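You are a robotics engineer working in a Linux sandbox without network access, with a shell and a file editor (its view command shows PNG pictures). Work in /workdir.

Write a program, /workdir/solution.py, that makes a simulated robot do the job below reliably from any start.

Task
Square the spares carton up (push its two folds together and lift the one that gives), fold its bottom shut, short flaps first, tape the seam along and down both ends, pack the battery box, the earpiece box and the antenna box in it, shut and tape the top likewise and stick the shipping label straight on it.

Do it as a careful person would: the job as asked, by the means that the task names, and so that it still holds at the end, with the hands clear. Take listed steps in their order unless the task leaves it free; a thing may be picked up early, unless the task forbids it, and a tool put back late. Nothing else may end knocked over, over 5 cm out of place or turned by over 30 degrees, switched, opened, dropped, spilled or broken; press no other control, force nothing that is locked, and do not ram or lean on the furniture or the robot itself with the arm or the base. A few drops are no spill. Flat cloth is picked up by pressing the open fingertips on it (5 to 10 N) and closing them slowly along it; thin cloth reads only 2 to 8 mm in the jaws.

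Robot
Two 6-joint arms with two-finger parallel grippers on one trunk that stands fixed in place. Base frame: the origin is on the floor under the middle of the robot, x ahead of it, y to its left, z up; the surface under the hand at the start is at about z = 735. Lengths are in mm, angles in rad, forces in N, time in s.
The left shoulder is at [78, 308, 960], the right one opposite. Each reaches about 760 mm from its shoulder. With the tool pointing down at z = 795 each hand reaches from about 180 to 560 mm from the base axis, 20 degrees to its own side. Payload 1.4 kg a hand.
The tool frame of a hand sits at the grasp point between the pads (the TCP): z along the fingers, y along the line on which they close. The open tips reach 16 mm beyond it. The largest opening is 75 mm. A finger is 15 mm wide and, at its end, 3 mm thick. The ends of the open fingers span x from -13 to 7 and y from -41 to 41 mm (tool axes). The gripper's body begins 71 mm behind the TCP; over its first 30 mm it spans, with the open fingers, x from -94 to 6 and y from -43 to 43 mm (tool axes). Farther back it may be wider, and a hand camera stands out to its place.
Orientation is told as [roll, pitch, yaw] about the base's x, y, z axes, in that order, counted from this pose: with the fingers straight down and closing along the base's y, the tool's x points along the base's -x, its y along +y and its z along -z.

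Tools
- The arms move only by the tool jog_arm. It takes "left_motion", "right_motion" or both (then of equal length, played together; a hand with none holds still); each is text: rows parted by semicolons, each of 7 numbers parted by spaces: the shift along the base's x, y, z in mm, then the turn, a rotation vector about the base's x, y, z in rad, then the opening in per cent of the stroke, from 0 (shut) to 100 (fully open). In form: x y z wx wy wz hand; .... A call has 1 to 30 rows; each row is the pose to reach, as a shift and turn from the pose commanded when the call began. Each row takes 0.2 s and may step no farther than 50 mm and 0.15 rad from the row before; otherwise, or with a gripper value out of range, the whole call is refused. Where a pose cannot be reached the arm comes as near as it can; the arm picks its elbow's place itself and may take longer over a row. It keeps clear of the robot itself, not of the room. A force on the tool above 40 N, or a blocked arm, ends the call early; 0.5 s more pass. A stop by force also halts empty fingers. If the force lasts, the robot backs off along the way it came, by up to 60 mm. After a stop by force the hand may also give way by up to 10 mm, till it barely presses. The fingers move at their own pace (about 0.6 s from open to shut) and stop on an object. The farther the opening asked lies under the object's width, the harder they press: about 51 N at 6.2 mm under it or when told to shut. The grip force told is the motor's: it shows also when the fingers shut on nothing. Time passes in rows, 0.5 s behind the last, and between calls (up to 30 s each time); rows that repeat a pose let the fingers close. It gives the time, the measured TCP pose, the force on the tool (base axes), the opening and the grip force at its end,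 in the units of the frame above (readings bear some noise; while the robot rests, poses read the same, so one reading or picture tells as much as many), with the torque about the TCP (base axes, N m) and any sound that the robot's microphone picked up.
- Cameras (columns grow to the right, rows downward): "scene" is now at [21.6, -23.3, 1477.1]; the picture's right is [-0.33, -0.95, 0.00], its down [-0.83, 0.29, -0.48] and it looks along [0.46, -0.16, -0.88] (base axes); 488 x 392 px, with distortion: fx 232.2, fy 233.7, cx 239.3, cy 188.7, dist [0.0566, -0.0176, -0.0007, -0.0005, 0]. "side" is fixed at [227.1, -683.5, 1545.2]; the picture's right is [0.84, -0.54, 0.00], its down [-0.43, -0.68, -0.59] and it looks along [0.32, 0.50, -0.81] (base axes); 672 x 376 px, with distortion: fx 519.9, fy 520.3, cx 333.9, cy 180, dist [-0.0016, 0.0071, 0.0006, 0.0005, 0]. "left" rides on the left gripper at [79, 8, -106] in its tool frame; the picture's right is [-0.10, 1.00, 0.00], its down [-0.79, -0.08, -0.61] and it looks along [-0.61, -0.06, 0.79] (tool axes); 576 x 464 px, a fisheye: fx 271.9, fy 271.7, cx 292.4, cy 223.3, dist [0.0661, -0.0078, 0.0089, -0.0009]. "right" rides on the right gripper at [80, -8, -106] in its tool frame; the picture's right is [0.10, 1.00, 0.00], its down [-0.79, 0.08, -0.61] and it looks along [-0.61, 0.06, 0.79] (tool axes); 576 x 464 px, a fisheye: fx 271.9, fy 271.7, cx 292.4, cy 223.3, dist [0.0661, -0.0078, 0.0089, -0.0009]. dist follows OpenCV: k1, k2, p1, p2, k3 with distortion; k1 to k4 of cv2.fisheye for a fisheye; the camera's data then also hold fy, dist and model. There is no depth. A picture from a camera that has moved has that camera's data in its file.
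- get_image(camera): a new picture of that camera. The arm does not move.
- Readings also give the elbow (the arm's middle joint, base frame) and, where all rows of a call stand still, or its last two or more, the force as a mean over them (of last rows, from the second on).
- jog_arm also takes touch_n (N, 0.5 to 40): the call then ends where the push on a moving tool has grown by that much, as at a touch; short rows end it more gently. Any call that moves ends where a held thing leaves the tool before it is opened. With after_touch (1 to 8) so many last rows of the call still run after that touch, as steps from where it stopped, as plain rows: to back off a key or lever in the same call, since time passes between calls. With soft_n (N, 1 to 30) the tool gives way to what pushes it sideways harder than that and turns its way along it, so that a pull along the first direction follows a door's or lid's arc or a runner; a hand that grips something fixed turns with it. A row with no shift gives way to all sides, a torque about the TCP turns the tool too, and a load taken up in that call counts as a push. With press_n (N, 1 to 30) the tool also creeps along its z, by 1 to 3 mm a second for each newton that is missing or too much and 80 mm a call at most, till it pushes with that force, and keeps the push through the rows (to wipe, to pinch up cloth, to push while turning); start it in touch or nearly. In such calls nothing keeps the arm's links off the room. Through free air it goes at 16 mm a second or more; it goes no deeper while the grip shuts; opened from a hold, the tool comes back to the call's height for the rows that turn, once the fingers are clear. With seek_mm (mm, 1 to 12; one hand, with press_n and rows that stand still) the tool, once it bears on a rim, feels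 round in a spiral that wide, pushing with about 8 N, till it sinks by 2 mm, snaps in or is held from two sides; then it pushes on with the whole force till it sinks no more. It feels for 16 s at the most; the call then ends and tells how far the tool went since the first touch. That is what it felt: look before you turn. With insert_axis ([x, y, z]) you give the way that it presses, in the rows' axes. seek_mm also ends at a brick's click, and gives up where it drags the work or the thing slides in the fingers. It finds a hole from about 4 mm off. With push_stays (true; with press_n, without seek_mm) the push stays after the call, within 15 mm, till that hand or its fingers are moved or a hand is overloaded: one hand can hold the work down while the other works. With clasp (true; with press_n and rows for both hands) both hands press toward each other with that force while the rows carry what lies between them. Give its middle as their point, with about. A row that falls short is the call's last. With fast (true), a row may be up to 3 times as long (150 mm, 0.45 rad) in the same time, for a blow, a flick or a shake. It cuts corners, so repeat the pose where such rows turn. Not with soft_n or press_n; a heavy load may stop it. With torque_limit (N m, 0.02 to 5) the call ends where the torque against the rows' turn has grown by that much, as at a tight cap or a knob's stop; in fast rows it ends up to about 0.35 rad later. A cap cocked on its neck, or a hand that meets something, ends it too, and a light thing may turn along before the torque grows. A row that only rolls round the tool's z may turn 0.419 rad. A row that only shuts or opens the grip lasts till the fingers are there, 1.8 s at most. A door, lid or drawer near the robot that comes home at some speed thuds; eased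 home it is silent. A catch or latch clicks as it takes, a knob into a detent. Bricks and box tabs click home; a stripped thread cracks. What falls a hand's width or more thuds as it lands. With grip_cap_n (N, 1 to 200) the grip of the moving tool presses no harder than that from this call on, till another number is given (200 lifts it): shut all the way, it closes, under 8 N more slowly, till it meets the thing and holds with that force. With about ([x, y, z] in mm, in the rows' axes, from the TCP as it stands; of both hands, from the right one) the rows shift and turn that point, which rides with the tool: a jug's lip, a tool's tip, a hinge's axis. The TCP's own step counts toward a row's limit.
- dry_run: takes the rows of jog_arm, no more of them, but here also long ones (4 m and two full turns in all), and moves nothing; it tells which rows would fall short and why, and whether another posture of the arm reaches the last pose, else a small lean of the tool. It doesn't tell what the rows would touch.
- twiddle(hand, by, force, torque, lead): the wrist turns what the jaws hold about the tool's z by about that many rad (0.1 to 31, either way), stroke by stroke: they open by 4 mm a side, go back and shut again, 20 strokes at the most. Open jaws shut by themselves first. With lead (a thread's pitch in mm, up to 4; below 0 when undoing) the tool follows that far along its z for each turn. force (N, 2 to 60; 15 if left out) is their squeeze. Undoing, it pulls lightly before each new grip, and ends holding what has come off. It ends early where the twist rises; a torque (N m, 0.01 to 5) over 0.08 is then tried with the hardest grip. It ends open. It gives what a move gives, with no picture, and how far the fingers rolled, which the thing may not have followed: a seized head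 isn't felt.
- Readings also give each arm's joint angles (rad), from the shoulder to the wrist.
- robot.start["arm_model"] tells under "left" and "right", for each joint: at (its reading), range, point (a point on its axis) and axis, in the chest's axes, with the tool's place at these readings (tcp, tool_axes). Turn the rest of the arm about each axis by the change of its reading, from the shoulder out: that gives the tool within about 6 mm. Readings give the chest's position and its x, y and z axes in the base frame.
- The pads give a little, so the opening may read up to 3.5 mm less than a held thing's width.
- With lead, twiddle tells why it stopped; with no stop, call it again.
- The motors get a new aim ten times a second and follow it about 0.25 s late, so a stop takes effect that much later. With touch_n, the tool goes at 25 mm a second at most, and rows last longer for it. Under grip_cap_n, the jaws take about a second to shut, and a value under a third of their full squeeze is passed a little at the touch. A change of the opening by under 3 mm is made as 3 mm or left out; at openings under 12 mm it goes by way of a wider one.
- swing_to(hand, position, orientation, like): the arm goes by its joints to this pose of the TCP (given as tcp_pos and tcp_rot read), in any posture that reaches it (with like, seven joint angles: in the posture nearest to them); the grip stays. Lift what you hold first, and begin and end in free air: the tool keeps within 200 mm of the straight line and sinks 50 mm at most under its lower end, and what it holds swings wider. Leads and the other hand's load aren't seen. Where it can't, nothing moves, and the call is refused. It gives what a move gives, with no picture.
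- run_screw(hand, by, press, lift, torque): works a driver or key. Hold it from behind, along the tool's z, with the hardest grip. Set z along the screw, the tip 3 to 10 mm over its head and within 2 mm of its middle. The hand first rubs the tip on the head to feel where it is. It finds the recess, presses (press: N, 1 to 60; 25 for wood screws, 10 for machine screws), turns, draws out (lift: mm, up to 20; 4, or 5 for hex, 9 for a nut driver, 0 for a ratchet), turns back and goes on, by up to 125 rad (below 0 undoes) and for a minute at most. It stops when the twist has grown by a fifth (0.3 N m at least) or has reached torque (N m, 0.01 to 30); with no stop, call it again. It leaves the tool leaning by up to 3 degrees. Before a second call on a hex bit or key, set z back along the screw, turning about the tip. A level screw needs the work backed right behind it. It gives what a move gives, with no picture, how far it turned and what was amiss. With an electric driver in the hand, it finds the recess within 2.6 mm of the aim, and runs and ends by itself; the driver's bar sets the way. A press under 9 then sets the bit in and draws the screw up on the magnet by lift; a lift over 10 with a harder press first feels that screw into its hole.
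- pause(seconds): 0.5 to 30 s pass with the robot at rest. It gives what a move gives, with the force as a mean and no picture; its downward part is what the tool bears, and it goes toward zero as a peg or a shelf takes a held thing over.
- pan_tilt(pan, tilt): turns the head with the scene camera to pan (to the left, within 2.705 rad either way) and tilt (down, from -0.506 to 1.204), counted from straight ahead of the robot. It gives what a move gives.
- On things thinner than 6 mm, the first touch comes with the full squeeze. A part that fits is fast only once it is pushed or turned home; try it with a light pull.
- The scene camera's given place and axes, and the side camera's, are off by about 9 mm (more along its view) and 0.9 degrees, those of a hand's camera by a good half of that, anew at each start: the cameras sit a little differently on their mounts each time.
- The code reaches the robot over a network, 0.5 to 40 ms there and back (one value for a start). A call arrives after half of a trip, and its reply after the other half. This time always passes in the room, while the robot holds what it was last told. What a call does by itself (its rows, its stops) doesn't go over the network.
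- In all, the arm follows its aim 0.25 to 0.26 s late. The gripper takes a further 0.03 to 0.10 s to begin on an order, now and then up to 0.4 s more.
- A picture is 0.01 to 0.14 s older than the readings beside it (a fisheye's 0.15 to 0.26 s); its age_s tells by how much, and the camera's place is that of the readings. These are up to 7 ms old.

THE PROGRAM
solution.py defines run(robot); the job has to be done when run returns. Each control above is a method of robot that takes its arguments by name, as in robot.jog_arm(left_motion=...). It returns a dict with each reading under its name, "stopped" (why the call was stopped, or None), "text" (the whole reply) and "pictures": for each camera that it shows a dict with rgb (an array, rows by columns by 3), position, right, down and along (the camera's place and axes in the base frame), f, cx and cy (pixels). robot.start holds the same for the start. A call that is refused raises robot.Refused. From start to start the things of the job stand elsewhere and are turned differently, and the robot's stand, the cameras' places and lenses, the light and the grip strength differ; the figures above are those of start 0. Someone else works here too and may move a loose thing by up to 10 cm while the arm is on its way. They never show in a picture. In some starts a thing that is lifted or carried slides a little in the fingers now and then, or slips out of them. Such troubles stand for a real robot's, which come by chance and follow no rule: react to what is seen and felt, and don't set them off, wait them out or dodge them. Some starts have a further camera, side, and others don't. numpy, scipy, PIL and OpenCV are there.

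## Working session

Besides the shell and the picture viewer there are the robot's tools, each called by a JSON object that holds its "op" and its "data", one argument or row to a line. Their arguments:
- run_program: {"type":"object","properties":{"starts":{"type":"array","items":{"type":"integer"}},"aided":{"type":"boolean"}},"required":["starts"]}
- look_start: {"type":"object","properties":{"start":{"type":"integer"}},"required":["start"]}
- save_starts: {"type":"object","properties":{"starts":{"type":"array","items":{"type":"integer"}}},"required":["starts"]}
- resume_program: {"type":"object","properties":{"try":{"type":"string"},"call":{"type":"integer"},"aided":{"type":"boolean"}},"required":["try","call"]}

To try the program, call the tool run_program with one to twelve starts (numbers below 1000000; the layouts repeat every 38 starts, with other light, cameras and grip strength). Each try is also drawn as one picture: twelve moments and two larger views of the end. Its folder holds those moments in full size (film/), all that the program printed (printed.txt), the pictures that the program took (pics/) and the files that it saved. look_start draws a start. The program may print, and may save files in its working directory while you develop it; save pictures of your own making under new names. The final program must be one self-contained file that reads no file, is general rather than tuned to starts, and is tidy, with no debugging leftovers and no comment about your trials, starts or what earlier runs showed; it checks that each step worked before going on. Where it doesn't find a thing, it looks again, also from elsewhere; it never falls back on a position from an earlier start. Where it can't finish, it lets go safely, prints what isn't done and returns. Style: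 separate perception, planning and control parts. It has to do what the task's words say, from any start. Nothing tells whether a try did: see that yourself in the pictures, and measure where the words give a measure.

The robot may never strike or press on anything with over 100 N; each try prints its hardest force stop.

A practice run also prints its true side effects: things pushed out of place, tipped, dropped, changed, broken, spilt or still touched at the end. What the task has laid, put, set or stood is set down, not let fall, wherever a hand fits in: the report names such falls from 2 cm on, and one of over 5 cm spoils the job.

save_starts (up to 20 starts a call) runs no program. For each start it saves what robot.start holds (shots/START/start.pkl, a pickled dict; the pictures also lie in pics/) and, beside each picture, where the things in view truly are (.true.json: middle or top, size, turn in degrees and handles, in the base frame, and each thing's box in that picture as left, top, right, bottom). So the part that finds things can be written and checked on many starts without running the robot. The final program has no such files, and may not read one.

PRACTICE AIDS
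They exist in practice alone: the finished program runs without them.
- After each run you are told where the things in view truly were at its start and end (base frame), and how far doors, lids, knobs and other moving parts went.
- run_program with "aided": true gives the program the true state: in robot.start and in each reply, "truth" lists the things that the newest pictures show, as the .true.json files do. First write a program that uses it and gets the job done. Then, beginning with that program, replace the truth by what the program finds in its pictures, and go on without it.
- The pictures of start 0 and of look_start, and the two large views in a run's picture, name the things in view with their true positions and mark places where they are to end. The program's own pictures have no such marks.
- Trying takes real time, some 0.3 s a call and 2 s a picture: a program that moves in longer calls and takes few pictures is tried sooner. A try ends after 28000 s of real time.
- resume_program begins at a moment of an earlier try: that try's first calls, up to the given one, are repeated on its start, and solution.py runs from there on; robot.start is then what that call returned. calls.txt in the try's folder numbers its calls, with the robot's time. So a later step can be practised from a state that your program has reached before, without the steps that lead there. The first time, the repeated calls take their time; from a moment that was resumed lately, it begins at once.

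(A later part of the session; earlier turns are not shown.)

```bash
cd /workdir && sed -n 1,430p src/planning.py
```

```text
from things import *

# ======================================================================================================================
# Planning: ways for the arms
# ======================================================================================================================

SHUT_HAND = tool_balls(0)
ENOUGH = 0.45                                           # a way with this score needs no bettering
TOWARD_MIDDLE = {'left': 1, 'right': -1}                # along the carton's a


@dataclass(frozen=True)
class Aim:
    """Where a hand is to be, its opening and the force that it is to exert there. What is left out stays."""
    p: np.ndarray = None
    R: np.ndarray = None
    grip: float = None
    push: np.ndarray = None

    def after(self, last):
        return replace(last, **{name: value for name, value in vars(self).items() if value is not None})


def tip_aim(tip, R, grip=None, push=None):
    return Aim(tip - TIP * R[:, 2], R, grip, push)


@dataclass(frozen=True)
class Way:
    """Poses for a hand, one after another, and how well they suit its arm: 1 is roomy, below 0 impossible."""
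    hand: str
    score: float
    p: np.ndarray
    R: np.ndarray

    def aim(self, index, grip=None, push=None):
        return Aim(self.p[index], self.R[index], grip, push)

    def tip(self, index):
        return self.p[index] + TIP * self.R[index][:, 2]

    def balls(self, tool, extra=0.0):
        middles, radii = arm_balls(self.hand, solve(self.hand, self.p, self.R)[0], tool)
        return Balls(middles, radii + extra)


def workable(way, what):
    if way.score <= 0:
        raise Failed(f'the {way.hand} arm has no room to {what}')
    return way


def clearance(hand, joints, tool, obstacles):
    """The least distance from an arm to the obstacles and to the robot itself."""
    middles, radii = arm_balls(hand, joints, tool)
    gaps = [(obstacle.gap(middles) - radii).min(-1) for obstacle in [*obstacles, MAST]]
    gaps.append((PLATFORM.gap(middles[..., 4:, :]) - radii[4:] - 5).min(-1))
    gaps.append((norm(middles[..., :3, None, :] - middles[..., None, 11:, :]) - 40 - radii[11:]).min((-1, -2)))
    gaps.append((norm(middles[..., 9:, :] - ARM_FOOT[hand]) - 60 - radii[9:]).min(-1))
    return np.min(gaps, 0)


def ease(hand, p, R, tool, obstacles):
    """The scores of n ways of m poses each (p: n, m, 3; R: n, m, 3, 3)."""
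    joints, margin = solve(hand, p, R)
    score = np.minimum(margin.min(-1) / 0.4, 1.5)
    score[np.abs(np.diff(joints, axis=1)).max((1, 2), initial=0) > 1.6] = -1
    good = score > 0
    if good.any():
        room = np.minimum(clearance(hand, joints[good], tool, obstacles).min(-1) / 30, 1.5)
        score[good] = np.minimum(score[good], room) + 0.1 * np.maximum(score[good], room) * (room > 0)
    return score


def room_ease(p, R, tool, obstacles):
    """The scores of the same ways by the room that these balls of the tool have, with no regard to the arm."""
    middles = p[..., None, :] + tool[:, :3] @ np.swapaxes(R, -1, -2)
    return np.min([(obstacle.gap(middles) - tool[:, 3]).min((1, 2)) for obstacle in obstacles], 0) / 30


def best_way(hand, p, R, tool, obstacles, limit=np.inf, liking=0.0):
    """The best of n ways. limit caps their scores, and liking is added to them for the choice."""
    R = np.broadcast_to(R, p.shape + (3,))
    scores = np.minimum(ease(hand, p, R, tool, obstacles), limit)
    best = np.argmax(scores + liking * (scores > 0.1))
    return Way(hand, scores[best], p[best], R[best])


def tip_way(hand, tips, R, tool, obstacles, **options):
    return best_way(hand, tips - TIP * R[..., 2], R, tool, obstacles, **options)


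def gliding_way(hand, p, R, obstacles, limit=np.inf):
    """Takes one of n poses at each of m stations (p: m, n, 3), so that the arm has room and the hand turns little."""
    stations, R = np.arange(len(p)), np.broadcast_to(R, p.shape + (3,))
    scores = ease(hand, p.reshape(-1, 1, 3), R.reshape(-1, 1, 3, 3), SHUT_HAND, obstacles).reshape(p.shape[:2])
    scores = np.minimum(scores, limit)
    kept = stations[:, None], np.argsort(-scores)[:, :250]
    scores, p, R = scores[kept], p[kept], R[kept]
    rolls, costs = solve(hand, p, R)[0][..., 5], np.exp(np.minimum(-scores / 0.2, 12))
    total, came_from = costs[0], []
    for i in stations[1:]:
        turning = 3 - R[i - 1].reshape(-1, 9) @ R[i].reshape(-1, 9).T
        options = total[:, None] + 2 * turning + 9 * (np.abs(rolls[i - 1][:, None] - rolls[i]) > 1.5)
        came_from.append(options.argmin(0))
        total = options.min(0) + costs[i]
    picks = [total.argmin()]
    for before in reversed(came_from):
        picks.insert(0, before[picks[0]])
    return Way(hand, scores[stations, picks].min(), p[stations, picks], R[stations, picks])


def route(hand, start, goal, tool, obstacles, margin=25.0):
    """Joint angles along a short way that keeps clear, or None. Near its ends it may be as close as they are."""
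    random, ends = np.random.default_rng(0), np.array([start, goal])
    end_gaps, end_places = clearance(hand, ends, tool, obstacles) - 3, tool_pose(hand, ends)[0]
    low, high = LOWEST + vec(0.1, 0.1, 0.6, 0.1, 0.2, 0.1), HIGHEST - vec(0.1, 0.1, 0.1, 0.1, 0.2, 0.1)

    def rate(ways, steps):
        share = np.linspace(0, 1, steps)[:, None]
        joints = (ways[:, :-1, None] * (1 - share) + ways[:, 1:, None] * share).reshape(len(ways), -1, 6)
        places = tool_pose(hand, joints)[0]
        wanted = np.minimum(margin, (end_gaps + 0.25 * norm(places[..., None, :] - end_places)).min(-1))
        lack = np.maximum(wanted - clearance(hand, joints, tool, obstacles), 0).max(-1)
        return lack, (norm(np.diff(places, axis=1)) + 150 * norm(np.diff(joints, axis=1))).sum(-1) + 300 * lack

    way = np.linspace(start, goal, 5)
    lack = rate(way[None], 12)[0][0]
    if lack == 0:
        return ends
    for spread in (0.5, 0.5, 0.35, 0.25, 0.15, 0.1, 0.06, 0.6, 0.6, 0.4, 0.4, 0.25, 0.15, 0.1, 0.05):
        noise = 0.6 * random.normal(size=(99, 1, 6)) + 0.5 * random.normal(size=(99, 3, 6))
        ways = np.repeat(way[None], 100, 0)
        ways[1:, 1:-1] = np.clip(way[1:-1] + spread * noise * vec(0.6, 0.7, 0.7, 1, 1, 1), low, high)
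        lacks, costs = rate(ways, 8)
        way, lack = ways[costs.argmin()], lacks[costs.argmin()]
        if lack < 2 and spread < 0.07:
            break
    return way if lack < 0.5 * margin else None


def viewing_aims(hand, flat, obstacles, count=10):
    """Poses over the work, as unlike as can be, from which a hand's camera sees the flat carton."""
    random, side = np.random.default_rng(0), TOWARD_MIDDLE[hand]
    R = attitude(*random.uniform((0, -80 - 30 * side, -180), (70, 80 - 30 * side, 180), (6000, 3)).T)
    p = random.uniform((330, -350 + 130 * side, 840), (560, 50 + 130 * side, 1040), (6000, 3)) - TIP * R[..., 2]
    rays = unit(outline(flat.blocks()[0].faces()[5:], 4) - (p + R @ HAND_CAMERA)[:, None]) @ R
    shown = ((rays @ vec(-0.5, 0, 0.87) > 0.66) & (rays @ vec(0.6, 0, 0.8) > 0)).mean(1)
    good = (ease(hand, p[:, None], R[:, None], tool_balls(100), obstacles) > 0.8) * shown
    kept = np.argsort(-good)[:min(150, np.count_nonzero(good))]
    joints, picks = solve(hand, p[kept], R[kept])[0] * vec(2, 2, 2, 1, 1, 0.7), [0]
    while len(picks) < count:
        picks.append(norm(joints[:, None] - joints[picks]).min(1).argmax())
    return [Aim(p[kept[i]], R[kept[i]], 100) for i in sorted(picks, key=lambda i: joints[i, 5])]


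def looking_way(hand, point, outward, obstacles, distance, aside):
    """A pose from which a hand's camera looks over the fingertips, as squarely as can be, at a point of a surface."""
    random = np.random.default_rng(0)
    R = attitude(*random.uniform((0, -180, -180), (75, 180, 180), (6000, 3)).T)
    rays = (R @ unit(random.uniform((-0.35, -aside, 1), (0, aside, 1), (6000, 3)))[..., None])[..., 0]
    p = point - distance * rays - R @ HAND_CAMERA
    return best_way(hand, p[:, None], R[:, None], tool_balls(100), obstacles, -rays @ outward - 0.3)


# ----------------------------------------------------------------------------------------------------------------------
# Moving things on the table

CARRYING = range(3, 11)                                 # the stations of moving_poses that take a thing along


def lowered(obstacles, depth):
    """The obstacles, with the table and the flat carton sunk a little so that fingertips may come down to them."""
    return [o.sunk(depth) if isinstance(o, Block) and o.middle[2] < TABLE + 10 else o for o in obstacles]


def pressing_way(hand, points, obstacles, hover=35):
    """A shut hand comes down on the first point, passes the others and rises. The fingertips' edges would not grip."""
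    tips = np.vstack([points[0] + hover * EZ, points, points[-1] + hover * EZ])
    R = attitude(*grid(range(0, 41, 10), range(0, 360, 20), range(0, 360, 30)))
    R = R[np.abs(R[:, 2, 0]) < 0.36]
    return gliding_way(hand, tips[:, None] - TIP * R[..., 2], R, lowered(obstacles, 12))


def dragging_ways(thing, goal, points, obstacles, hover=35):
    """Both hands bear on points of a thing (in its own axes) and take it to the goal."""
    ways = {}
    for hand in HANDS:
        passed = np.array([thing.toward(goal, share).world(points[hand]) for share in np.linspace(0, 1, 5)])
        ways[hand] = pressing_way(hand, passed, obstacles, hover)
        obstacles = obstacles + [replace(ways[hand], p=ways[hand].p[1:-1:2], R=ways[hand].R[1:-1:2]).balls(SHUT_HAND, 20)]
    return ways


def flat_dragging_ways(flat, goal, obstacles):
    middle, leftward = vec(Tube.WALL / 2, 0, 11), EY @ flat.toward(goal, 0.5).R
    spread = leftward * min(150, 105 / max(abs(leftward[1]), 0.1))
    return dragging_ways(flat, goal, {'left': middle + spread, 'right': middle - spread}, obstacles)


def shut_dragging_ways(carton, goal, obstacles):
    points = {'left': vec(-85, 45, 4), 'right': vec(70, -45, 4)}
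    return dragging_ways(carton, goal, points, obstacles, 30 + 30 * cos(carton.front))


def moving_poses(thing, goal, points, R, hover, lift=0):
    """For n holds on a thing (in its own axes): over it, on it, the stations CARRYING, down at the goal, and over it."""
    stations = [(0, hover), (0, 0), *product(np.linspace(0, 1, CARRYING.stop - 2), [lift]), (1, 0), (1, hover)]
    stations = [(thing.toward(goal, share), up) for share, up in stations]
    return (np.stack([there.world(points) + up * EZ for there, up in stations], 1),
            np.stack([there.R @ R for there, _ in stations], 1))


def opening_for(box, obstacles):
    """How far the fingers open to take a box: less where something stands close beside it."""
    sides = box.world(grid((-20, 0, 20), box.size[1] * vec(-0.5, 0.5), [30]).T)
    gap = min((obstacle.gap(sides).min() for obstacle in obstacles), default=np.inf)
    return min(100, (box.size[1] + np.clip(gap - 3, 12, 26)) / STROKE)


def box_holding_way(box, p, R, obstacles, liking=0.0):
    """The best of n ways for the left hand that start over a box and on it. The tips may graze its neighbours."""
    opening, obstacles = opening_for(box, obstacles), lowered(obstacles, 14)
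    tool = tool_balls(opening)
    tool[tool[:, 2] > -40, 3] -= 7
    limit = room_ease(p[:, :2], R[:, :2], tool, obstacles)
    return best_way('left', p, R, tool_balls(opening - 45), obstacles, np.minimum(limit, 0.6), liking)


def sliding_way(box, goal, obstacles):
    """The left hand takes a box by its sides and slides it to the goal, or as far toward it as one hold allows."""
    along, tilt, lean, turn, roll = grid((-0.25, 0, 0.25), range(-50, 51, 10), (-10, 0, 10), (-14, 0, 14), (0, 180))
    held = rz(turn) @ rx(lean) @ attitude(tilt, 0, roll)
    points = np.outer(along, box.size[0] * EX) + 13 * EZ - TIP * held[..., 2]
    liking = -np.abs([along / 5, tilt / 1000, lean / 60, turn / 120]).sum(0)
    for share in (1, 0.7, 0.4):
        way = box_holding_way(box, *moving_poses(box, box.toward(goal, share), points, held, 50), obstacles, liking)
        if way.score > 0.1:
            break
    return way


def towing_way(carton, goal, obstacles):
    """The left hand pinches the upright back flap and takes the carton along by it."""
    along, across, up, tilt = grid(range(-100, -39, 15), [HALF_WIDE - 2], [66], (45, 55, 65))
    return best_way('left', *moving_poses(carton, goal, np.c_[along, across, up], attitude(tilt, 0), 45),
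                    tool_balls(60), obstacles, liking=-np.abs(along + 70) / 60 - np.abs(tilt - 55) / 30)


# ----------------------------------------------------------------------------------------------------------------------
# Squaring the carton up and standing it on its top flaps

RAISING = (  # the wall's angle, the push between the hands, how far the tip lags under the fold, the hand's lean
    (2, 28, 3, 0), (4, 28, 3, 0), (7, 28, 3, 0), (11, 28, 3, 0), (22, 14, 8, 0), (32, 8, 10, 0), (45, 5, 14, 0.1),
    (60, 3, 18, 0.2), (75, 2, 20, 0.3), (90, 2, 20, 0.3))
TIPPING = (  # the tilt of the carton, that of the pinched flap, the share of the way, the height, the lifting force
    (0, -20, 0, 0, 0), (10, -12, 0.1, 0, 0.5), (25, -8, 0.35, 2, 0.5), (40, -6, 0.6, 5, 0.7), (55, -5, 0.85, 8, 1),
    (65, -4, 1, 8, 1), (65, -3, 1, 0, 0), (73, -2, 1, 0, 0), (81, -1, 1, 0, -0.3), (89, -1, 1, 0, -0.5))


def backing_aim(tube, out, up, lean=0.7, push=None):
    """The left fingertips at the fold that stays on the table; they slant so as to meet the lower layer."""
    return tip_aim(tube.at(-Tube.HALF_FLOOR - out, 0, up), rz(10) @ frame(lean * tube.a - EZ, -tube.b), 0, push)


def raising_aim(tube, angle, out, lag, lean=0.0, push=None):
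    """The right fingertips at the fold that rises; they stand so as to meet the upper layer."""
    tip = tube.at(Tube.HALF_FLOOR + Tube.WALL * cos(angle) + out, 0, 2 + Tube.WALL * sin(angle) - lag)
    fingers = (0.08 - 1.25 * lean) * tube.a + (0.05 + angle / 360) * tube.b - EZ
    return tip_aim(tip, frame(fingers, -tube.b), 0, push)


def overfolding_aim(tube, angle, force=0.0, down=0.0):
    """The right fingertips on the outside of the raised wall."""
    along, outward = cos(angle) * tube.a + sin(angle) * EZ, sin(angle) * tube.a - cos(angle) * EZ
    tip = tube.at(Tube.HALF_FLOOR) + 150 * along + 4 * outward
    return tip_aim(tip, frame(0.3 * tube.b - 0.35 * tube.a - EZ, -tube.b), 0, -force * outward - down * EZ)


def way_through(hand, aims, tool, obstacles):
    return best_way(hand, np.array([[a.p for a in aims]]), np.array([[a.R for a in aims]]), tool, obstacles)


def squaring_ways(tube, obstacles):
    left = [backing_aim(tube, 25, 60), backing_aim(tube, 25, 2), backing_aim(tube, 3, 3, 1.5)]
    right = [raising_aim(tube, 0, 25, -60), raising_aim(tube, 0, 25, 0), raising_aim(tube, 45, 8, 14, 0.1),
             raising_aim(tube, 90, 10, 20, 0.3), overfolding_aim(tube, 133)]
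    return [way_through(hand, aims, SHUT_HAND, lowered(obstacles, 20)) for hand, aims in zip(HANDS, (left, right))]


def squaring_line(tube, obstacles):
    """The tube, shifted so that its middle line lies where the hands have room to push, and the score of that."""
    def score(line):
        return min(ENOUGH, *(way.score for way in squaring_ways(line, obstacles)))

    line = max((tube.shifted(across * tube.b) for across in (0, -10, 10, -20)), key=score)
    return line, score(line)


def tube_nudging_way(tube, obstacles):
    """The fingertips push the near end of the right side, which turns the carton's bottom toward the left hand."""
    return pressing_way('right', tube.world(grid((150, 118, 85), [-100], [40]).T),
                        obstacles + tube.shifted(-62 * tube.a).blocks())


def tipping_frames(tube, goal):
    """For each row of TIPPING, the tube's lower far edge, about which it tips, and its axes."""
    start, end = tube.at(0, 133), vec(goal.x, goal.y, TABLE) - 89 * goal.b
    return [(start + (end - start) * share + up * EZ, tube.toward(goal, share).R @ rx(-tilt))
            for tilt, _, share, up, _ in TIPPING]


def tipping_way(tube, goal, obstacles):
    """The left hand pinches the upper bottom flap: before it, on it, through TIPPING, and clear above it."""
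    along, turn, roll = grid(range(-90, 41, 20), range(-80, 61, 10), (0, 180))
    held = rz(turn) @ frame(EY, -EX) @ rz(roll)
    hinge = np.c_[along, np.full_like(along, -181), np.full_like(along, 176)]
    frames = tipping_frames(tube, goal)
    p = [edge + (hinge + rx(row[1]) @ vec(0, -66, 0)) @ axes.T for (edge, axes), row in zip(frames, TIPPING)]
    R = [axes @ rx(row[1]) @ held for (_, axes), row in zip(frames, TIPPING)]
    on = frames[0][0] + (hinge - 66 * EY) @ tube.R.T
    clear = np.minimum(42 / cos(turn), (along + 140) / np.maximum(-sin(turn), 0.1))[:, None] + 10
    p = np.stack([on - clear * (tube.R @ held)[..., 2] + 8 * EZ, on, *p, p[-1] - clear * R[-1][..., 2] + 10 * EZ], 1)
    R = np.stack([R[0], R[0], *R, R[-1]], 1)
    limit = room_ease(p[:, 1:2], R[:, 1:2], HAND_BALLS, replace(tube, angle=90).blocks()) + 0.3
    return best_way('left', p, R, tool_balls(10), obstacles, np.minimum(limit, 0.7), -np.abs(along + 20) / 300)


# ----------------------------------------------------------------------------------------------------------------------
# Folding flaps

SHORT_FOLD = vec(0, 0, 12, 25, 38, 52, 67, 76, 84, 95, 110, 128, 143, 156)
ON_TIPS = 7                                             # from this station on, the fingertips bear on the flap
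LONG_FOLD = vec(0, 0, 10, 20, 32, 45, 57, 70, 82, 92)


def folding_way(hand, carton, side, angles, turned, choices, obstacles, liking=0.0):
    """Shut fingers lie across a flap's edge from inside and bear it down; then they turn and go on with their tips.

    choices: rows of the place along the crease, the first and last tilt, and the first and last heading from outward.
    """
    middle, axes, _ = carton.crease(side)
    outward, crease = axes[:, 0], axes[:, 1]
    place, tilt0, tilt1, off0, off1 = choices[:, :, None]
    R = attitude(tilt0 + (tilt1 - tilt0) * turned, heading(outward) + off0 + (off1 - off0) * turned)
    along, outside = (ry(-angles) @ EZ) @ axes.T, (ry(-angles) @ EX) @ axes.T
    slant = R[..., 2] @ crease
    over = np.clip((R[..., 2] * outside).sum(-1) / np.sqrt(1 - slant ** 2), 0, 1)[..., None]
    place = place + 23 * slant[:, :1] / np.sqrt(1 - slant[:, :1] ** 2)
    tips = middle + 2 * EZ + place[..., None] * crease + (FLAP - 23 * np.sqrt(1 - over ** 2)) * along + (23 * over + 6) * outside
    tips[:, 0] += 25 * EZ
    return tip_way(hand, tips, R, SHUT_HAND, obstacles, liking=liking)


def short_folding_way(carton, side, obstacles):
    place, tilt0, tilt1, off, kept = grid((-20, 0, 20), (66, 70), (20, 30), range(-20, 21, 10), (0, 0.5, 1))
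    deep = replace(carton, **{other: 130 for other in SHORT_FLAPS if getattr(carton, other) > 45})
    return folding_way('right', carton, side, SHORT_FOLD, np.interp(SHORT_FOLD, (67, 76, 110), (0, 0.66, 1)),
                       np.array([place, tilt0, tilt1, off, off * kept]), obstacles + deep.blocks(without=[side]),
                       tilt0 / 10 + tilt1 / 100 - np.abs(off) / 150)


def long_folding_way(carton, side, obstacles):
    choices = grid((-85, -65, -45, -25), (66, 70, 74, 78), (30, 40, 50), (30, 40, 50, 60), (0, 0.5, 1))
    steep = np.tan(np.radians(choices[1])) * sin(choices[3]) > np.tan(np.radians(58))
    place, tilt0, tilt1, off, kept = choices[:, steep]
    sign = -SIDES[side][1]
    parts = [carton.body().sunk(14)] + ([carton.flap('front')] if side == 'back' else [])
    return folding_way('left', carton, side, LONG_FOLD, ramp(LONG_FOLD, 50, 90),
                       np.array([sign * place, tilt0, tilt1, sign * (90 - off), sign * (90 - off * kept)]), obstacles + parts)


# ----------------------------------------------------------------------------------------------------------------------
# Taping

ROLLER_RADIUS = 13.0
TAPING = (  # the roller's place along the seam and above the rim, and the gun's lean
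    (175, -48, 12), (137, -48, 14), (137, 0, 18), (116, 22, 20), (50, 17, 35), (-30, 17, 38),
    (-85, 17, 42), (-150, 20, 42), (-150, -8, 43), (-150, -48, 44), (-137, -48, 31), (-180, 50, 35))
TAPING_GRASP = attitude(18, 0, 180)                     # tool axes in the gun's axes


def gun_balls(grasp, grip=Gun.GRIP):
    return np.c_[(Gun.BALLS[:, :3] - grip) @ grasp, Gun.BALLS[:, 3]]


def gun_way(gun, obstacles):
    """Over the gun's handle and on it, in the grasp for taping."""
    grip = gun.world(Gun.GRIP)
    return best_way('right', np.array([[grip + 70 * EZ, grip]]), gun.R @ TAPING_GRASP, tool_balls(60),
                    lowered(obstacles, 20))


def gun_moving_way(gun, goal, obstacles):
    """The right hand takes the gun by its handle and carries it low over the table."""
    tilts, back = grid((20, 28, 36, 44), (0, 25, 50, 80))
    p, R = moving_poses(gun, goal, Gun.GRIP - np.outer(back, EX), attitude(tilts, 0), 55, 25)
    return best_way('right', p, R, tool_balls(60), lowered(obstacles, 20), 0.5, -tilts / 200 - back / 150)


def gun_nudging_way(gun, obstacles):
    """The fingertips push the end of the handle to the left, which turns the gun."""
    pivot = gun.world(Gun.BALANCE)
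    beside = gun.world(Gun.HANDLE + vec(-40, -35, -4)) - pivot
    return pressing_way('right', pivot + rz(vec(0, -12, -24)) @ beside, obstacles + gun.blocks()[1:])


def roller_aim(carton, grasp, along, up, lean, across=0.0, push=None):
    """The gun stands on its roller, square to the seam, and leans by its handle toward the left end."""
    axes = carton.R @ np.column_stack([(sin(lean), 0, -cos(lean)), (cos(lean), 0, sin(lean)), -EY])
    return Aim(carton.at(along, across, up) + axes @ (Gun.GRIP - Gun.ROLLER), axes @ grasp, 0, push)


def taping_way(carton, obstacles, stations=TAPING):
    aims = [roller_aim(carton, TAPING_GRASP, *station) for station in stations]
    return way_through('right', aims, tool_balls(30, gun_balls(TAPING_GRASP)), obstacles)


def holding_way(carton, tips, R, grip, stations, obstacles, liking):
    """The left hand comes down on the carton's top, out of the way of the right arm at these stations."""
    tips = carton.world(tips)[:, None] + vec(70, 35, 0)[:, None] * EZ
    p, R = tips - TIP * R[:, None, :, 2], np.repeat(R[:, None], 3, 1)
    middles, radii = arm_balls('left', solve('left', p[:, -1], R[:, -1])[0], tool_balls(grip))
    radii = radii + np.r_[[25] * 9, [18] * 3, [8] * (len(radii) - 12)]
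    other = taping_way(carton, [], stations).balls(tool_balls(30, gun_balls(TAPING_GRASP)))
    limit = np.minimum((other.gap(middles) - radii).min(-1) / 30, room_ease(p, R, HAND_BALLS, [carton.body()])) + 0.5
    return best_way('left', p, R, tool_balls(grip), obstacles, limit, liking)


def seam_holding_way(carton, obstacles):
```

```bash
cd /workdir && sed -n 431,810p src/planning.py
```

```text
    """Open fingers hold one long flap each, while the tape is started."""
    along, tilt = grid((-78, -70), (55, 60, 65))
    return holding_way(carton, np.c_[along, 0 * along, 0 * along + 10], carton.R @ attitude(tilt, 0), 100, TAPING[:5],
                       obstacles, -np.abs(tilt - 60) / 20)


def side_holding_way(carton, obstacles):
    """Shut fingers bear on the back of the top, so that the carton stands the roller's push on its left end."""
    along, tilt, toward = grid((-45, -30, -10, 10, 40), (60, 70, 78), range(-120, -30, 10))
    return holding_way(carton, np.c_[along, 0 * along + 66, 0 * along + 10], attitude(tilt, toward), 0, TAPING[6:],
                       obstacles, -np.abs(along + 30) / 200)


def taping_ways(carton, obstacles):
    return (way(carton, obstacles) for way in (taping_way, seam_holding_way, side_holding_way))


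# ----------------------------------------------------------------------------------------------------------------------
# Turning the carton over

TALL_HALF = vec(HALF_LONG, HALF_WIDE, 92.5)             # with one end's flaps folded and the other's straight
CLASP = vec(0, -66, 72.5)                               # from its middle to the line that the fingertips clasp
ROLLING = (  # the roll, the share of the way, the shift along b, the height over the table, the downward push
    (0, 0, 0, 0, 0), (12, 0, 0, 0, 0), (25, 0, 0, 0, 0), (40, 0.2, 0, 3, 0), (56, 0.6, 0, 14, 0), (56, 1, -40, 10, 0),
    (57, 1, -35, 0, 0), (66, 1, -5, 0, 0), (78, 1, 5, 0, 0.5), (90, 1, 0, 0, 1.5), (90, 1, 0, 0, 4), (100, 1, 27, 0, 4),
    (110, 1, 54, 0, 4), (120, 1, 80, 0, 3), (135, 1, 112, 0, 1), (150, 1, 132, 0, 0), (165, 1, 142, 0, 0),
    (180, 1, 144, 0, 0.5))
ON_SIDE = 9                                             # at this row the carton lies on its side
HAND_CORNERS = np.c_[np.r_[grid((-94, -44, 6), (-43, 43), (-71, -101)).T, vec((99, 0, -106), (79, -25, -100), (79, 25, -100))],
                     np.zeros(15)]


def rolling_blocks(carton, goal):
    """The carton at each row of ROLLING."""
    start, end = carton.at(0, CLASP[1]) * vec(1, 1, 0), goal.at(0, -85) * vec(1, 1, 0)
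    blocks = []
    for roll, share, shift, up, _ in ROLLING:
        axes = carton.toward(goal, share).R @ rx(-roll)
        height = TABLE + up + np.abs(axes[2]) @ TALL_HALF
        clasped = start + (end - start) * share + shift * goal.b
        blocks.append(Block((clasped - axes @ CLASP) * vec(1, 1, 0) + height * EZ, axes, TALL_HALF))
    return blocks


def clasping_way(hand, blocks, obstacles):
    """Shut fingers press on an end wall with their flank, which grips, while the carton rolls between them."""
    inward = TOWARD_MIDDLE[hand] * EX
    pitch, reach, roll = grid(range(-90, 91, 6), (0.48, 0.53, 0.58, 0.63), (-20, -10, 0, 10, 20, 160, 170, 180, 190, 200))
    held = rx(pitch) @ attitude(np.degrees(np.arcsin(reach)), heading(inward), roll + 90)
    held = held[(np.abs(inward @ held)[:, 1] > 0.77) | (held[:, 2, 2] < -0.75)]
    R = np.stack([frame(EZ, block.R[:, 0]) @ held for block in blocks])
    p = np.array([block.middle + block.R @ (CLASP - 126 * inward) for block in blocks])[:, None] - 13 * R[..., 2]
    limit = [2 * room_ease(p[i, :, None], R[i, :, None], HAND_CORNERS, [block]) for i, block in enumerate(blocks)]
    return gliding_way(hand, p, R, lowered(obstacles, 12), np.array(limit))


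# ----------------------------------------------------------------------------------------------------------------------
# Packing

GRASP_TILT, GRIP_HEIGHT, FROM_END = 33.0, 11.0, 30.0    # the hold on a box: near its middle, so that it hangs level
HOVER = 1030.0                                          # from this height a box clears the flaps, however it hangs
ENTRY, NEAREST = 62.0, 42.0                             # the fingertips along the carton, with room for the camera
FAR_END = 56.0                                          # beyond this, a box is in the way of the short flaps
INNER_LANE, OUTER_LANE = 22.0, 45.0                     # across the carton


def box_grasps(box, spots, tilt=GRASP_TILT):
    """For each spot of the box, two ways round: the poses over it and on it, as (2 n, 2, 3) and (2 n, 2, 3, 3)."""
    spots = (spots[:, None] + vec((0, 0, 0), (0, 0, 180))).reshape(-1, 3)
    tips = at_spots(spots, grid([box.size[0] / 2 - FROM_END], [0], GRIP_HEIGHT + vec(70, 0)).T)
    R = np.repeat(attitude(tilt, spots[:, 2])[:, None], 2, 1)
    return tips - TIP * R[..., 2], R


def grasping_way(box, obstacles):
    """The hold for packing, with the hand tilted a little more or less if need be."""
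    ways = (box_holding_way(box, *box_grasps(box, box.spot[None], GRASP_TILT + more), obstacles)
            for more in (0, 6, -5, 12))
    return max(ways, key=lambda way: min(way.score, 0.2))


def laying_aims(box, way):
    """Lays a box back where it was taken, in an arc about its near end, so that it lies flat even if it hung."""
    onward = unit(way.R[1][:, 2] * vec(1, 1, 0))
    return [Aim(way.p[1] + (box.size[0] - FROM_END + 10) * ((cos(angle) - 1) * onward + sin(angle) * EZ), way.R[1])
            for angle in range(75, -1, -15)]


def packing_aim(carton, along, across, z, grip=None, push=None):
    """The left fingertips in or over the open carton. The hand tilts to reach high, and leans away from a near wall."""
    lean = 16 * np.sign(across) * ramp(abs(across), INNER_LANE + 9, OUTER_LANE)
    R = carton.R @ rx(lean) @ attitude(np.interp(z, (800, HOVER), (GRASP_TILT, 56)), 0)
    return tip_aim(carton.at(along, across, z - carton.rim), R, grip, push)


def packing_way(carton, obstacles):
    stations = [(ENTRY, 0, z) for z in (HOVER, 950, 880, 800)] + [(NEAREST, side * OUTER_LANE, 758) for side in (-1, 1)]
    return way_through('left', [packing_aim(carton, *s) for s in stations], tool_balls(60), lowered(obstacles, 14))


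# ----------------------------------------------------------------------------------------------------------------------
# Labelling

LABEL_LANE, LABEL_GRIP = 43.0, -40.0                    # across the carton's top; the fingertips along the label
PEELING = (  # the fingertips along the label and above it, and the change of the hand's tilt
    (-85, 5, 0), (-60, -4, 0), (LABEL_GRIP, -4, 0), (-55, -1, -1), (-80, 4, -4), (-110, 11, -7), (-140, 26, -10),
    (-140, 96, -10))
LAYING = (  # the fingertips along the carton and above its rim, and the hand's tilt
    (-30, 110, 72), (-30, 65, 72), (-33, 50, 72), (-37, 35, 70), (-40, 22, 66), (LABEL_GRIP, 12, 62),
    (LABEL_GRIP, 16, 62), (-62, 21, 62), (-120, 36, 62))


def labelling_ways(feeder, carton, obstacles):
    """The ways through PEELING and LAYING for one hold on the label, with the jaws closing up and down."""
    ways = []
    for tilt, askew, roll in product((70, 75, 80), (0, -12, 12, -24, 24, -36, 36), (90, -90)):
        along, up, change = np.transpose(PEELING)
        tips = feeder.world(np.c_[along, 0 * along, FEEDER_TOP - TABLE + up])[None]
        R = feeder.R @ attitude(tilt + change, askew, roll)
        peeling = tip_way('left', tips, R, tool_balls(30), obstacles + [carton.body()])
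        along, up, tilts = np.transpose(LAYING)
        tips = carton.world(np.c_[along, 0 * along + LABEL_LANE, up])[None]
        laying = tip_way('left', tips, carton.R @ attitude(tilts, askew, roll), SHUT_HAND, obstacles + feeder.blocks())
        liking = min(peeling.score, laying.score, 0.5) - abs(askew) / 200 - (tilt - 70) / 100 + 0.01 * (roll > 0)
        ways.append((liking, peeling, laying))
    return max(ways, key=lambda way: way[0])[1:]


# ======================================================================================================================
# Planning: where on the table each step is done
# ======================================================================================================================


def choose(candidates, scores):
    """The first candidate whose scores are all good enough, or else the one whose worst score is best."""
    best, best_score = None, -np.inf
    for candidate in candidates:
        score = ENOUGH
        for part in scores(candidate):
            score = min(score, part)
            if score <= best_score:
                break
        else:
            best, best_score = candidate, score
            if score >= ENOUGH:
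                break
    return best


def around(thing, xs, ys, yaws, weight=5.0):
    """The thing with these shifts and turns, the least changed first."""
    changes = sorted(product(xs, ys, yaws), key=lambda change: norm(vec(*change) * vec(1, 1, weight)))
    return [replace(thing, x=thing.x + x, y=thing.y + y, yaw=thing.yaw + yaw) for x, y, yaw in changes]


def room(things, blocks):
    """The least gap between these things and the blocks."""
    points = np.concatenate([outline(thing.faces()) for thing in things])
    return min((block.gap(points).min() for block in blocks), default=999.0)


def swept(*stops):
    return [a.toward(b, share) for a, b in zip(stops, stops[1:]) for share in (0.25, 0.5, 0.75, 1)]


class Layout:
    """The spots for the steps, chosen for the arms' reach and for the things that must stay where they are."""

    def __init__(self, table, fixed, gun, flat):
        self.table, self.fixed, self.home, self.start = table, fixed, gun, flat
        self.back = choose(around(gun, (0, -12, -24), (0, 8, 16), (0, -6, -12, -18), 2), self.back_scores)
        shifts = range(-60, 181, 20), range(-20, 221, 20)
        near = around(Gun(table.x + 170, table.y - 890, 42), *shifts, (-9, -5, 0, 8))
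        self.ready = choose(near, self.ready_scores)
        self.aside = choose([self.ready] + around(replace(near[0], yaw=15), *shifts, (-15, 0, 15)), self.aside_scores)
        self.early = fixed + self.aside.blocks()        # what stands about while the carton lies
        usual = Tube(450, min(-110, table.y - 440), -90)
        near = around(usual, range(-45, 121, 15), range(-100, 101, 20), (-10, -5, 0, 10))
        self.flat = choose([flat] * (abs(flat.yaw + 90) < 12) + near, self.flat_scores)
        self.stop = self.next_stop(flat)
        self.fixed = self.early + self.ready.blocks()
        aside = np.clip(table.y - 300, -75, 0)          # where the boxes have little room, the work moves right
        shifts, turns = (range(-40, 121, 20), range(-120, 61, 15)), (-10, -5, 0, 5)
        self.standing = choose(around(Carton(450, -120 + 0.7 * aside, -57), *shifts, turns), self.standing_scores)
        usual = Carton(430, -115, -60, RIM_UPRIGHT)
        self.packing = choose(around(usual, *shifts, (-12, -6, 0, 6, 12)), self.packing_scores)
        self.rolling, self.taping = Carton(460, -120 + 0.7 * aside, -56).shut(), {}
        for rim in (RIM_BOTTOM_UP, RIM_UPRIGHT):
            usual = Carton(490, -145 + 0.5 * aside, -41, rim)
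            near = around(usual, range(-80, 41, 20), range(-100, 61, 20), range(-20, 11, 5))
            self.taping[rim] = choose(near, self.taping_scores)
        self.rolling = choose(around(self.rolling, *shifts, turns), self.rolling_scores)

    @property
    def obstacles(self):
        return self.fixed + self.table.blocks()

    def back_scores(self, gun):
        yield gun_moving_way(gun, gun, self.obstacles).score + 0.15

    def gun_scores(self, gun):
        yield (self.table.inside(gun.at(*Gun.BALANCE)) - 70) / 60
        yield room([self.home.toward(gun, share) for share in (0.5, 1)], self.fixed) / 40
        yield gun_moving_way(gun, gun, self.obstacles).score + 0.1
        yield gun_moving_way(self.back, gun, self.obstacles).score + 0.35

    def ready_scores(self, gun):
        yield gun_way(gun, self.obstacles).score + 0.05
        yield from self.gun_scores(gun)

    def aside_scores(self, gun):
        yield room([gun], self.start.blocks()) / 40
        yield from self.gun_scores(gun)

    def flat_scores(self, tube):
        yield (self.table.inside(np.array([tube.at(-150), tube.at(320)])).min() - 50) / 60
        yield room([tube, replace(tube, angle=135)], self.early) / 40
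        yield squaring_line(tube, self.early + self.table.blocks())[1]
        standing = Carton(max(450, self.table.x + 90), min(-120, tube.y + 30), -57)
        yield tipping_way(tube.shifted((-15, 14)), standing, self.early + self.table.blocks()).score + 0.15

    def carton_scores(self, carton):
        yield (self.table.inside(carton.origin) - 55) / 70
        yield room([carton], self.fixed) / 50

    def short_flap_scores(self, carton):
        yield short_folding_way(replace(carton, right=85, yaw=carton.yaw + 3), 'left', self.obstacles).score + 0.2
        yield short_folding_way(carton, 'right', self.obstacles).score + 0.15

    def standing_scores(self, carton):
        yield from self.carton_scores(carton)
        yield from self.short_flap_scores(carton)
        yield tipping_way(self.flat, carton, self.obstacles).score + 0.2
        yield towing_way(carton, carton, self.obstacles).score

    def taping_scores(self, carton):
        yield from self.carton_scores(carton)
        yield room([carton], self.home.blocks()) / 50
        yield from (way.score + 0.1 for way in taping_ways(carton, self.obstacles))
        yield towing_way(carton, carton, self.obstacles).score + 0.1
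        yield from (long_folding_way(carton, side, self.obstacles).score + 0.15 for side in LONG_FLAPS)

    def packing_scores(self, carton):
        yield from self.carton_scores(carton)
        yield (self.table.inside(carton.at(HALF_LONG, -165)) + 10) / 60
        yield packing_way(carton, self.obstacles).score + 0.1
        yield from self.short_flap_scores(carton)
        blocks = rolling_blocks(Carton(0, 0, 0).put(carton), carton)[5::3]
        yield room(blocks, self.fixed) / 50
        yield from (clasping_way(hand, blocks, self.obstacles).score + 0.2 for hand in HANDS)

    def rolling_scores(self, carton):
        yield from self.carton_scores(carton)
        blocks = rolling_blocks(carton, self.packing)[:6]
        yield room(blocks, self.fixed) / 50
        yield from (clasping_way(hand, blocks[::2], self.obstacles).score + 0.2 for hand in HANDS)
        ways = shut_dragging_ways(self.taping[RIM_BOTTOM_UP], carton, self.obstacles)
        yield from (way.score + 0.2 for way in ways.values())

    def folding(self, carton, boxes):
        """Where to tow the carton so that the right hand can fold its short flaps."""
        def scores(spot):
            yield from self.carton_scores(spot)
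            yield room([spot.body()], boxes) / 20
            yield from self.short_flap_scores(spot)
            yield towing_way(carton, spot, self.obstacles).score + 0.2

        usual = self.standing if carton.rim == RIM_BOTTOM_UP else self.packing
        return choose(around(usual, (-30, -15, 0, 15), (-15, 0, 15, 30), (-4, -8, -12)), scores)

    def filling(self, carton, boxes):
        """Where the carton is to stand so that the left hand can take the first of these boxes and put it in."""
        def hand_scores(spot):
            yield packing_way(spot, self.obstacles).score
            yield grasping_way(boxes[0], others + spot.blocks()).score + 0.3 - min(without_carton, 0.2)

        def scores(spot):
            yield from self.carton_scores(spot)
            yield room([spot.body()], blocks) / 25
            yield from (score + 0.15 for score in hand_scores(spot))
            yield towing_way(carton, spot, self.obstacles).score + 0.3

        blocks = [box.blocks()[0] for box in boxes]
        others = self.obstacles + blocks[1:]
        without_carton = grasping_way(boxes[0], others).score
        if min(hand_scores(carton)) > 0.15:
            return carton
        return choose(around(self.packing, range(-75, 46, 15), range(-75, 76, 15), (-8, 0, 8, 16), 3), scores)

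    def suits(self, flat):
        """Whether the flat carton lies near enough to its spot."""
        return flat.near(self.flat, 10, 4) or flat.near(self.flat, 20, 6) and min(self.flat_scores(flat)) > 0.25

    def suits_taping(self, carton):
        spot = self.taping[carton.rim]
        score = min(way.score for way in taping_ways(carton, self.obstacles))
        return carton.near(spot, 20, 6) or carton.near(spot, 35, 9) and score > 0.15

    def next_stop(self, flat):
        """Where to drag the flat carton next: to its spot, or half way if it would turn far or brush something."""
        def scores(stop):
            yield (self.table.inside(stop.at(Tube.WALL / 2)) - 60) / 60
            yield (room(swept(flat, stop, self.flat), self.early) + 10) / 40

        if abs(wrapped(flat.yaw - self.flat.yaw)) < 45 and room(swept(flat, self.flat), self.early) > 0:
            return self.flat
        return choose(around(flat.toward(self.flat, 0.5), range(-120, 41, 20), range(-60, 91, 30), [0]), scores)

    def keep_out(self, flat):
        """The room that the carton and the left fingers take up low over the table, all through the job."""
        spots = [self.standing, self.taping[RIM_BOTTOM_UP], self.rolling, self.packing, self.taping[RIM_UPRIGHT]]
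        cartons = [carton.body() for carton in [self.standing] + swept(*spots)]
        tubes = [tube.blocks()[0] for tube in swept(self.start, self.stop, self.flat)]
        flat, extra = (flat, 0) if self.suits(flat) else (self.flat, 6)
        leaning = [flat.block((-50, 0, 20), (100, Tube.HALF_DEEP, 20))]
        fingers = [squaring_ways(squaring_line(flat, self.early)[0], [])[0].balls(SHUT_HAND, extra),
                   self.packing.block((-135, 45, -80), (20, 40, 20))]
        return cartons + tubes + leaning + fingers + rolling_blocks(self.rolling, self.packing)[::2]


def box_gaps(box, spots, obstacles):
    """The least gap between the box and the obstacles, for each of its spots (x, y, yaw)."""
    rim = box.local(outline(box.faces()[4:], 5))
    return np.min([obstacle.gap(at_spots(spots, rim)).min(-1) for obstacle in obstacles], 0)


def pair_gaps(box, spots, other, other_spots):
    """The gap between two boxes, for each pair of their spots."""
    rim = at_spots(spots, box.local(outline(box.faces()[4:5], 4))) - at_spots(other_spots, ZERO[None])
    return beyond((rim @ rz(other_spots[..., 2]))[..., :2], other.size[:2] / 2).min(-1)


def parking_ways(box, keep_out, obstacles, layout):
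    """The best ways for a box, with their costs: to a spot out of the way, on the table, within reach and not far."""
    moves = grid(range(-360, 301, 15), range(-120, 301, 15), range(-60, 91, 30)).T
    middles = box.origin + moves * vec(1, 1, 0)
    inside, free = layout.table.inside(middles), np.all([part.gap(middles + 10 * EZ) > 5 for part in keep_out], 0)
    moves, inside = (values[(inside > 28) & free | ~moves.any(-1)] for values in (moves, inside))
    ways, moved = box.spot + moves[:, None] * np.linspace(0.15, 1, 6)[:, None], moves.any(-1)
    gaps, later = box_gaps(box, ways[:, -1], keep_out), lowered(layout.obstacles, 14) + layout.packing.blocks()
    grasp = ease('left', *box_grasps(box, ways[:, -1]), tool_balls(opening_for(box, [])), later).reshape(-1, 2).max(-1)
    lacks = (np.maximum(14 + 12 * moved - gaps, 0) + 5 * np.maximum(10 - gaps, 0)
             + 100 * np.maximum(0.15 + 0.2 * moved - grasp, 0) + 25 * (grasp < 0.05)
             + moved * (np.maximum(8 - box_gaps(box, ways, obstacles).min(-1), 0) + 0.3 * np.maximum(45 - inside, 0)))
    costs = norm(moves * vec(1, 1, 1.5)) + 100 * moved + 20 * lacks
    best = np.argsort(costs)[:150]
    return ways[best], costs[best]


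def parking_moves(boxes, keep_out, obstacles, layout):
    """The boxes that have to be slid aside, each with its goal, in an order that keeps them off one another."""
    ways, costs = zip(*(parking_ways(box, keep_out, obstacles, layout) for box in boxes))
    moved = [(way[:, -1] != box.spot).any(-1) for box, way in zip(boxes, ways)]

    def spread(values, *axes):
        return np.expand_dims(values.T if axes[0] > axes[-1] else values, tuple(set(range(len(boxes))) - set(axes)))

    def hindrance(i, j):
        """For box i moving before box j."""
        first = pair_gaps(boxes[i], ways[i], boxes[j], boxes[j].spot).min(-1)
        second = pair_gaps(boxes[j], ways[j], boxes[i], ways[i][:, None, -1:])
        wanted, gaps = 22 + 10 * (moved[i][:, None] | moved[j]), second[..., -1]
        lacks = 2 * (np.maximum(8 - first, 0)[:, None] + np.maximum(8 - second.min(-1), 0) + np.maximum(18 - gaps, 0))
        return spread(20 * (lacks + np.maximum(wanted - gaps, 0)), i, j)

    numbers = range(len(boxes))
    hindrances = {pair: hindrance(*pair) for pair in permutations(numbers, 2)}
    alone = sum(spread(costs[i], i) for i in numbers)
    totals = {order: alone + sum(map(hindrances.get, combinations(order, 2))) for order in permutations(numbers)}
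    order = min(totals, key=lambda order: totals[order].min())
    picks = np.unravel_index(totals[order].argmin(), alone.shape)
    return [(boxes[i], Box(*ways[i][picks[i], -1], boxes[i].name)) for i in order if moved[i][picks[i]]]
```

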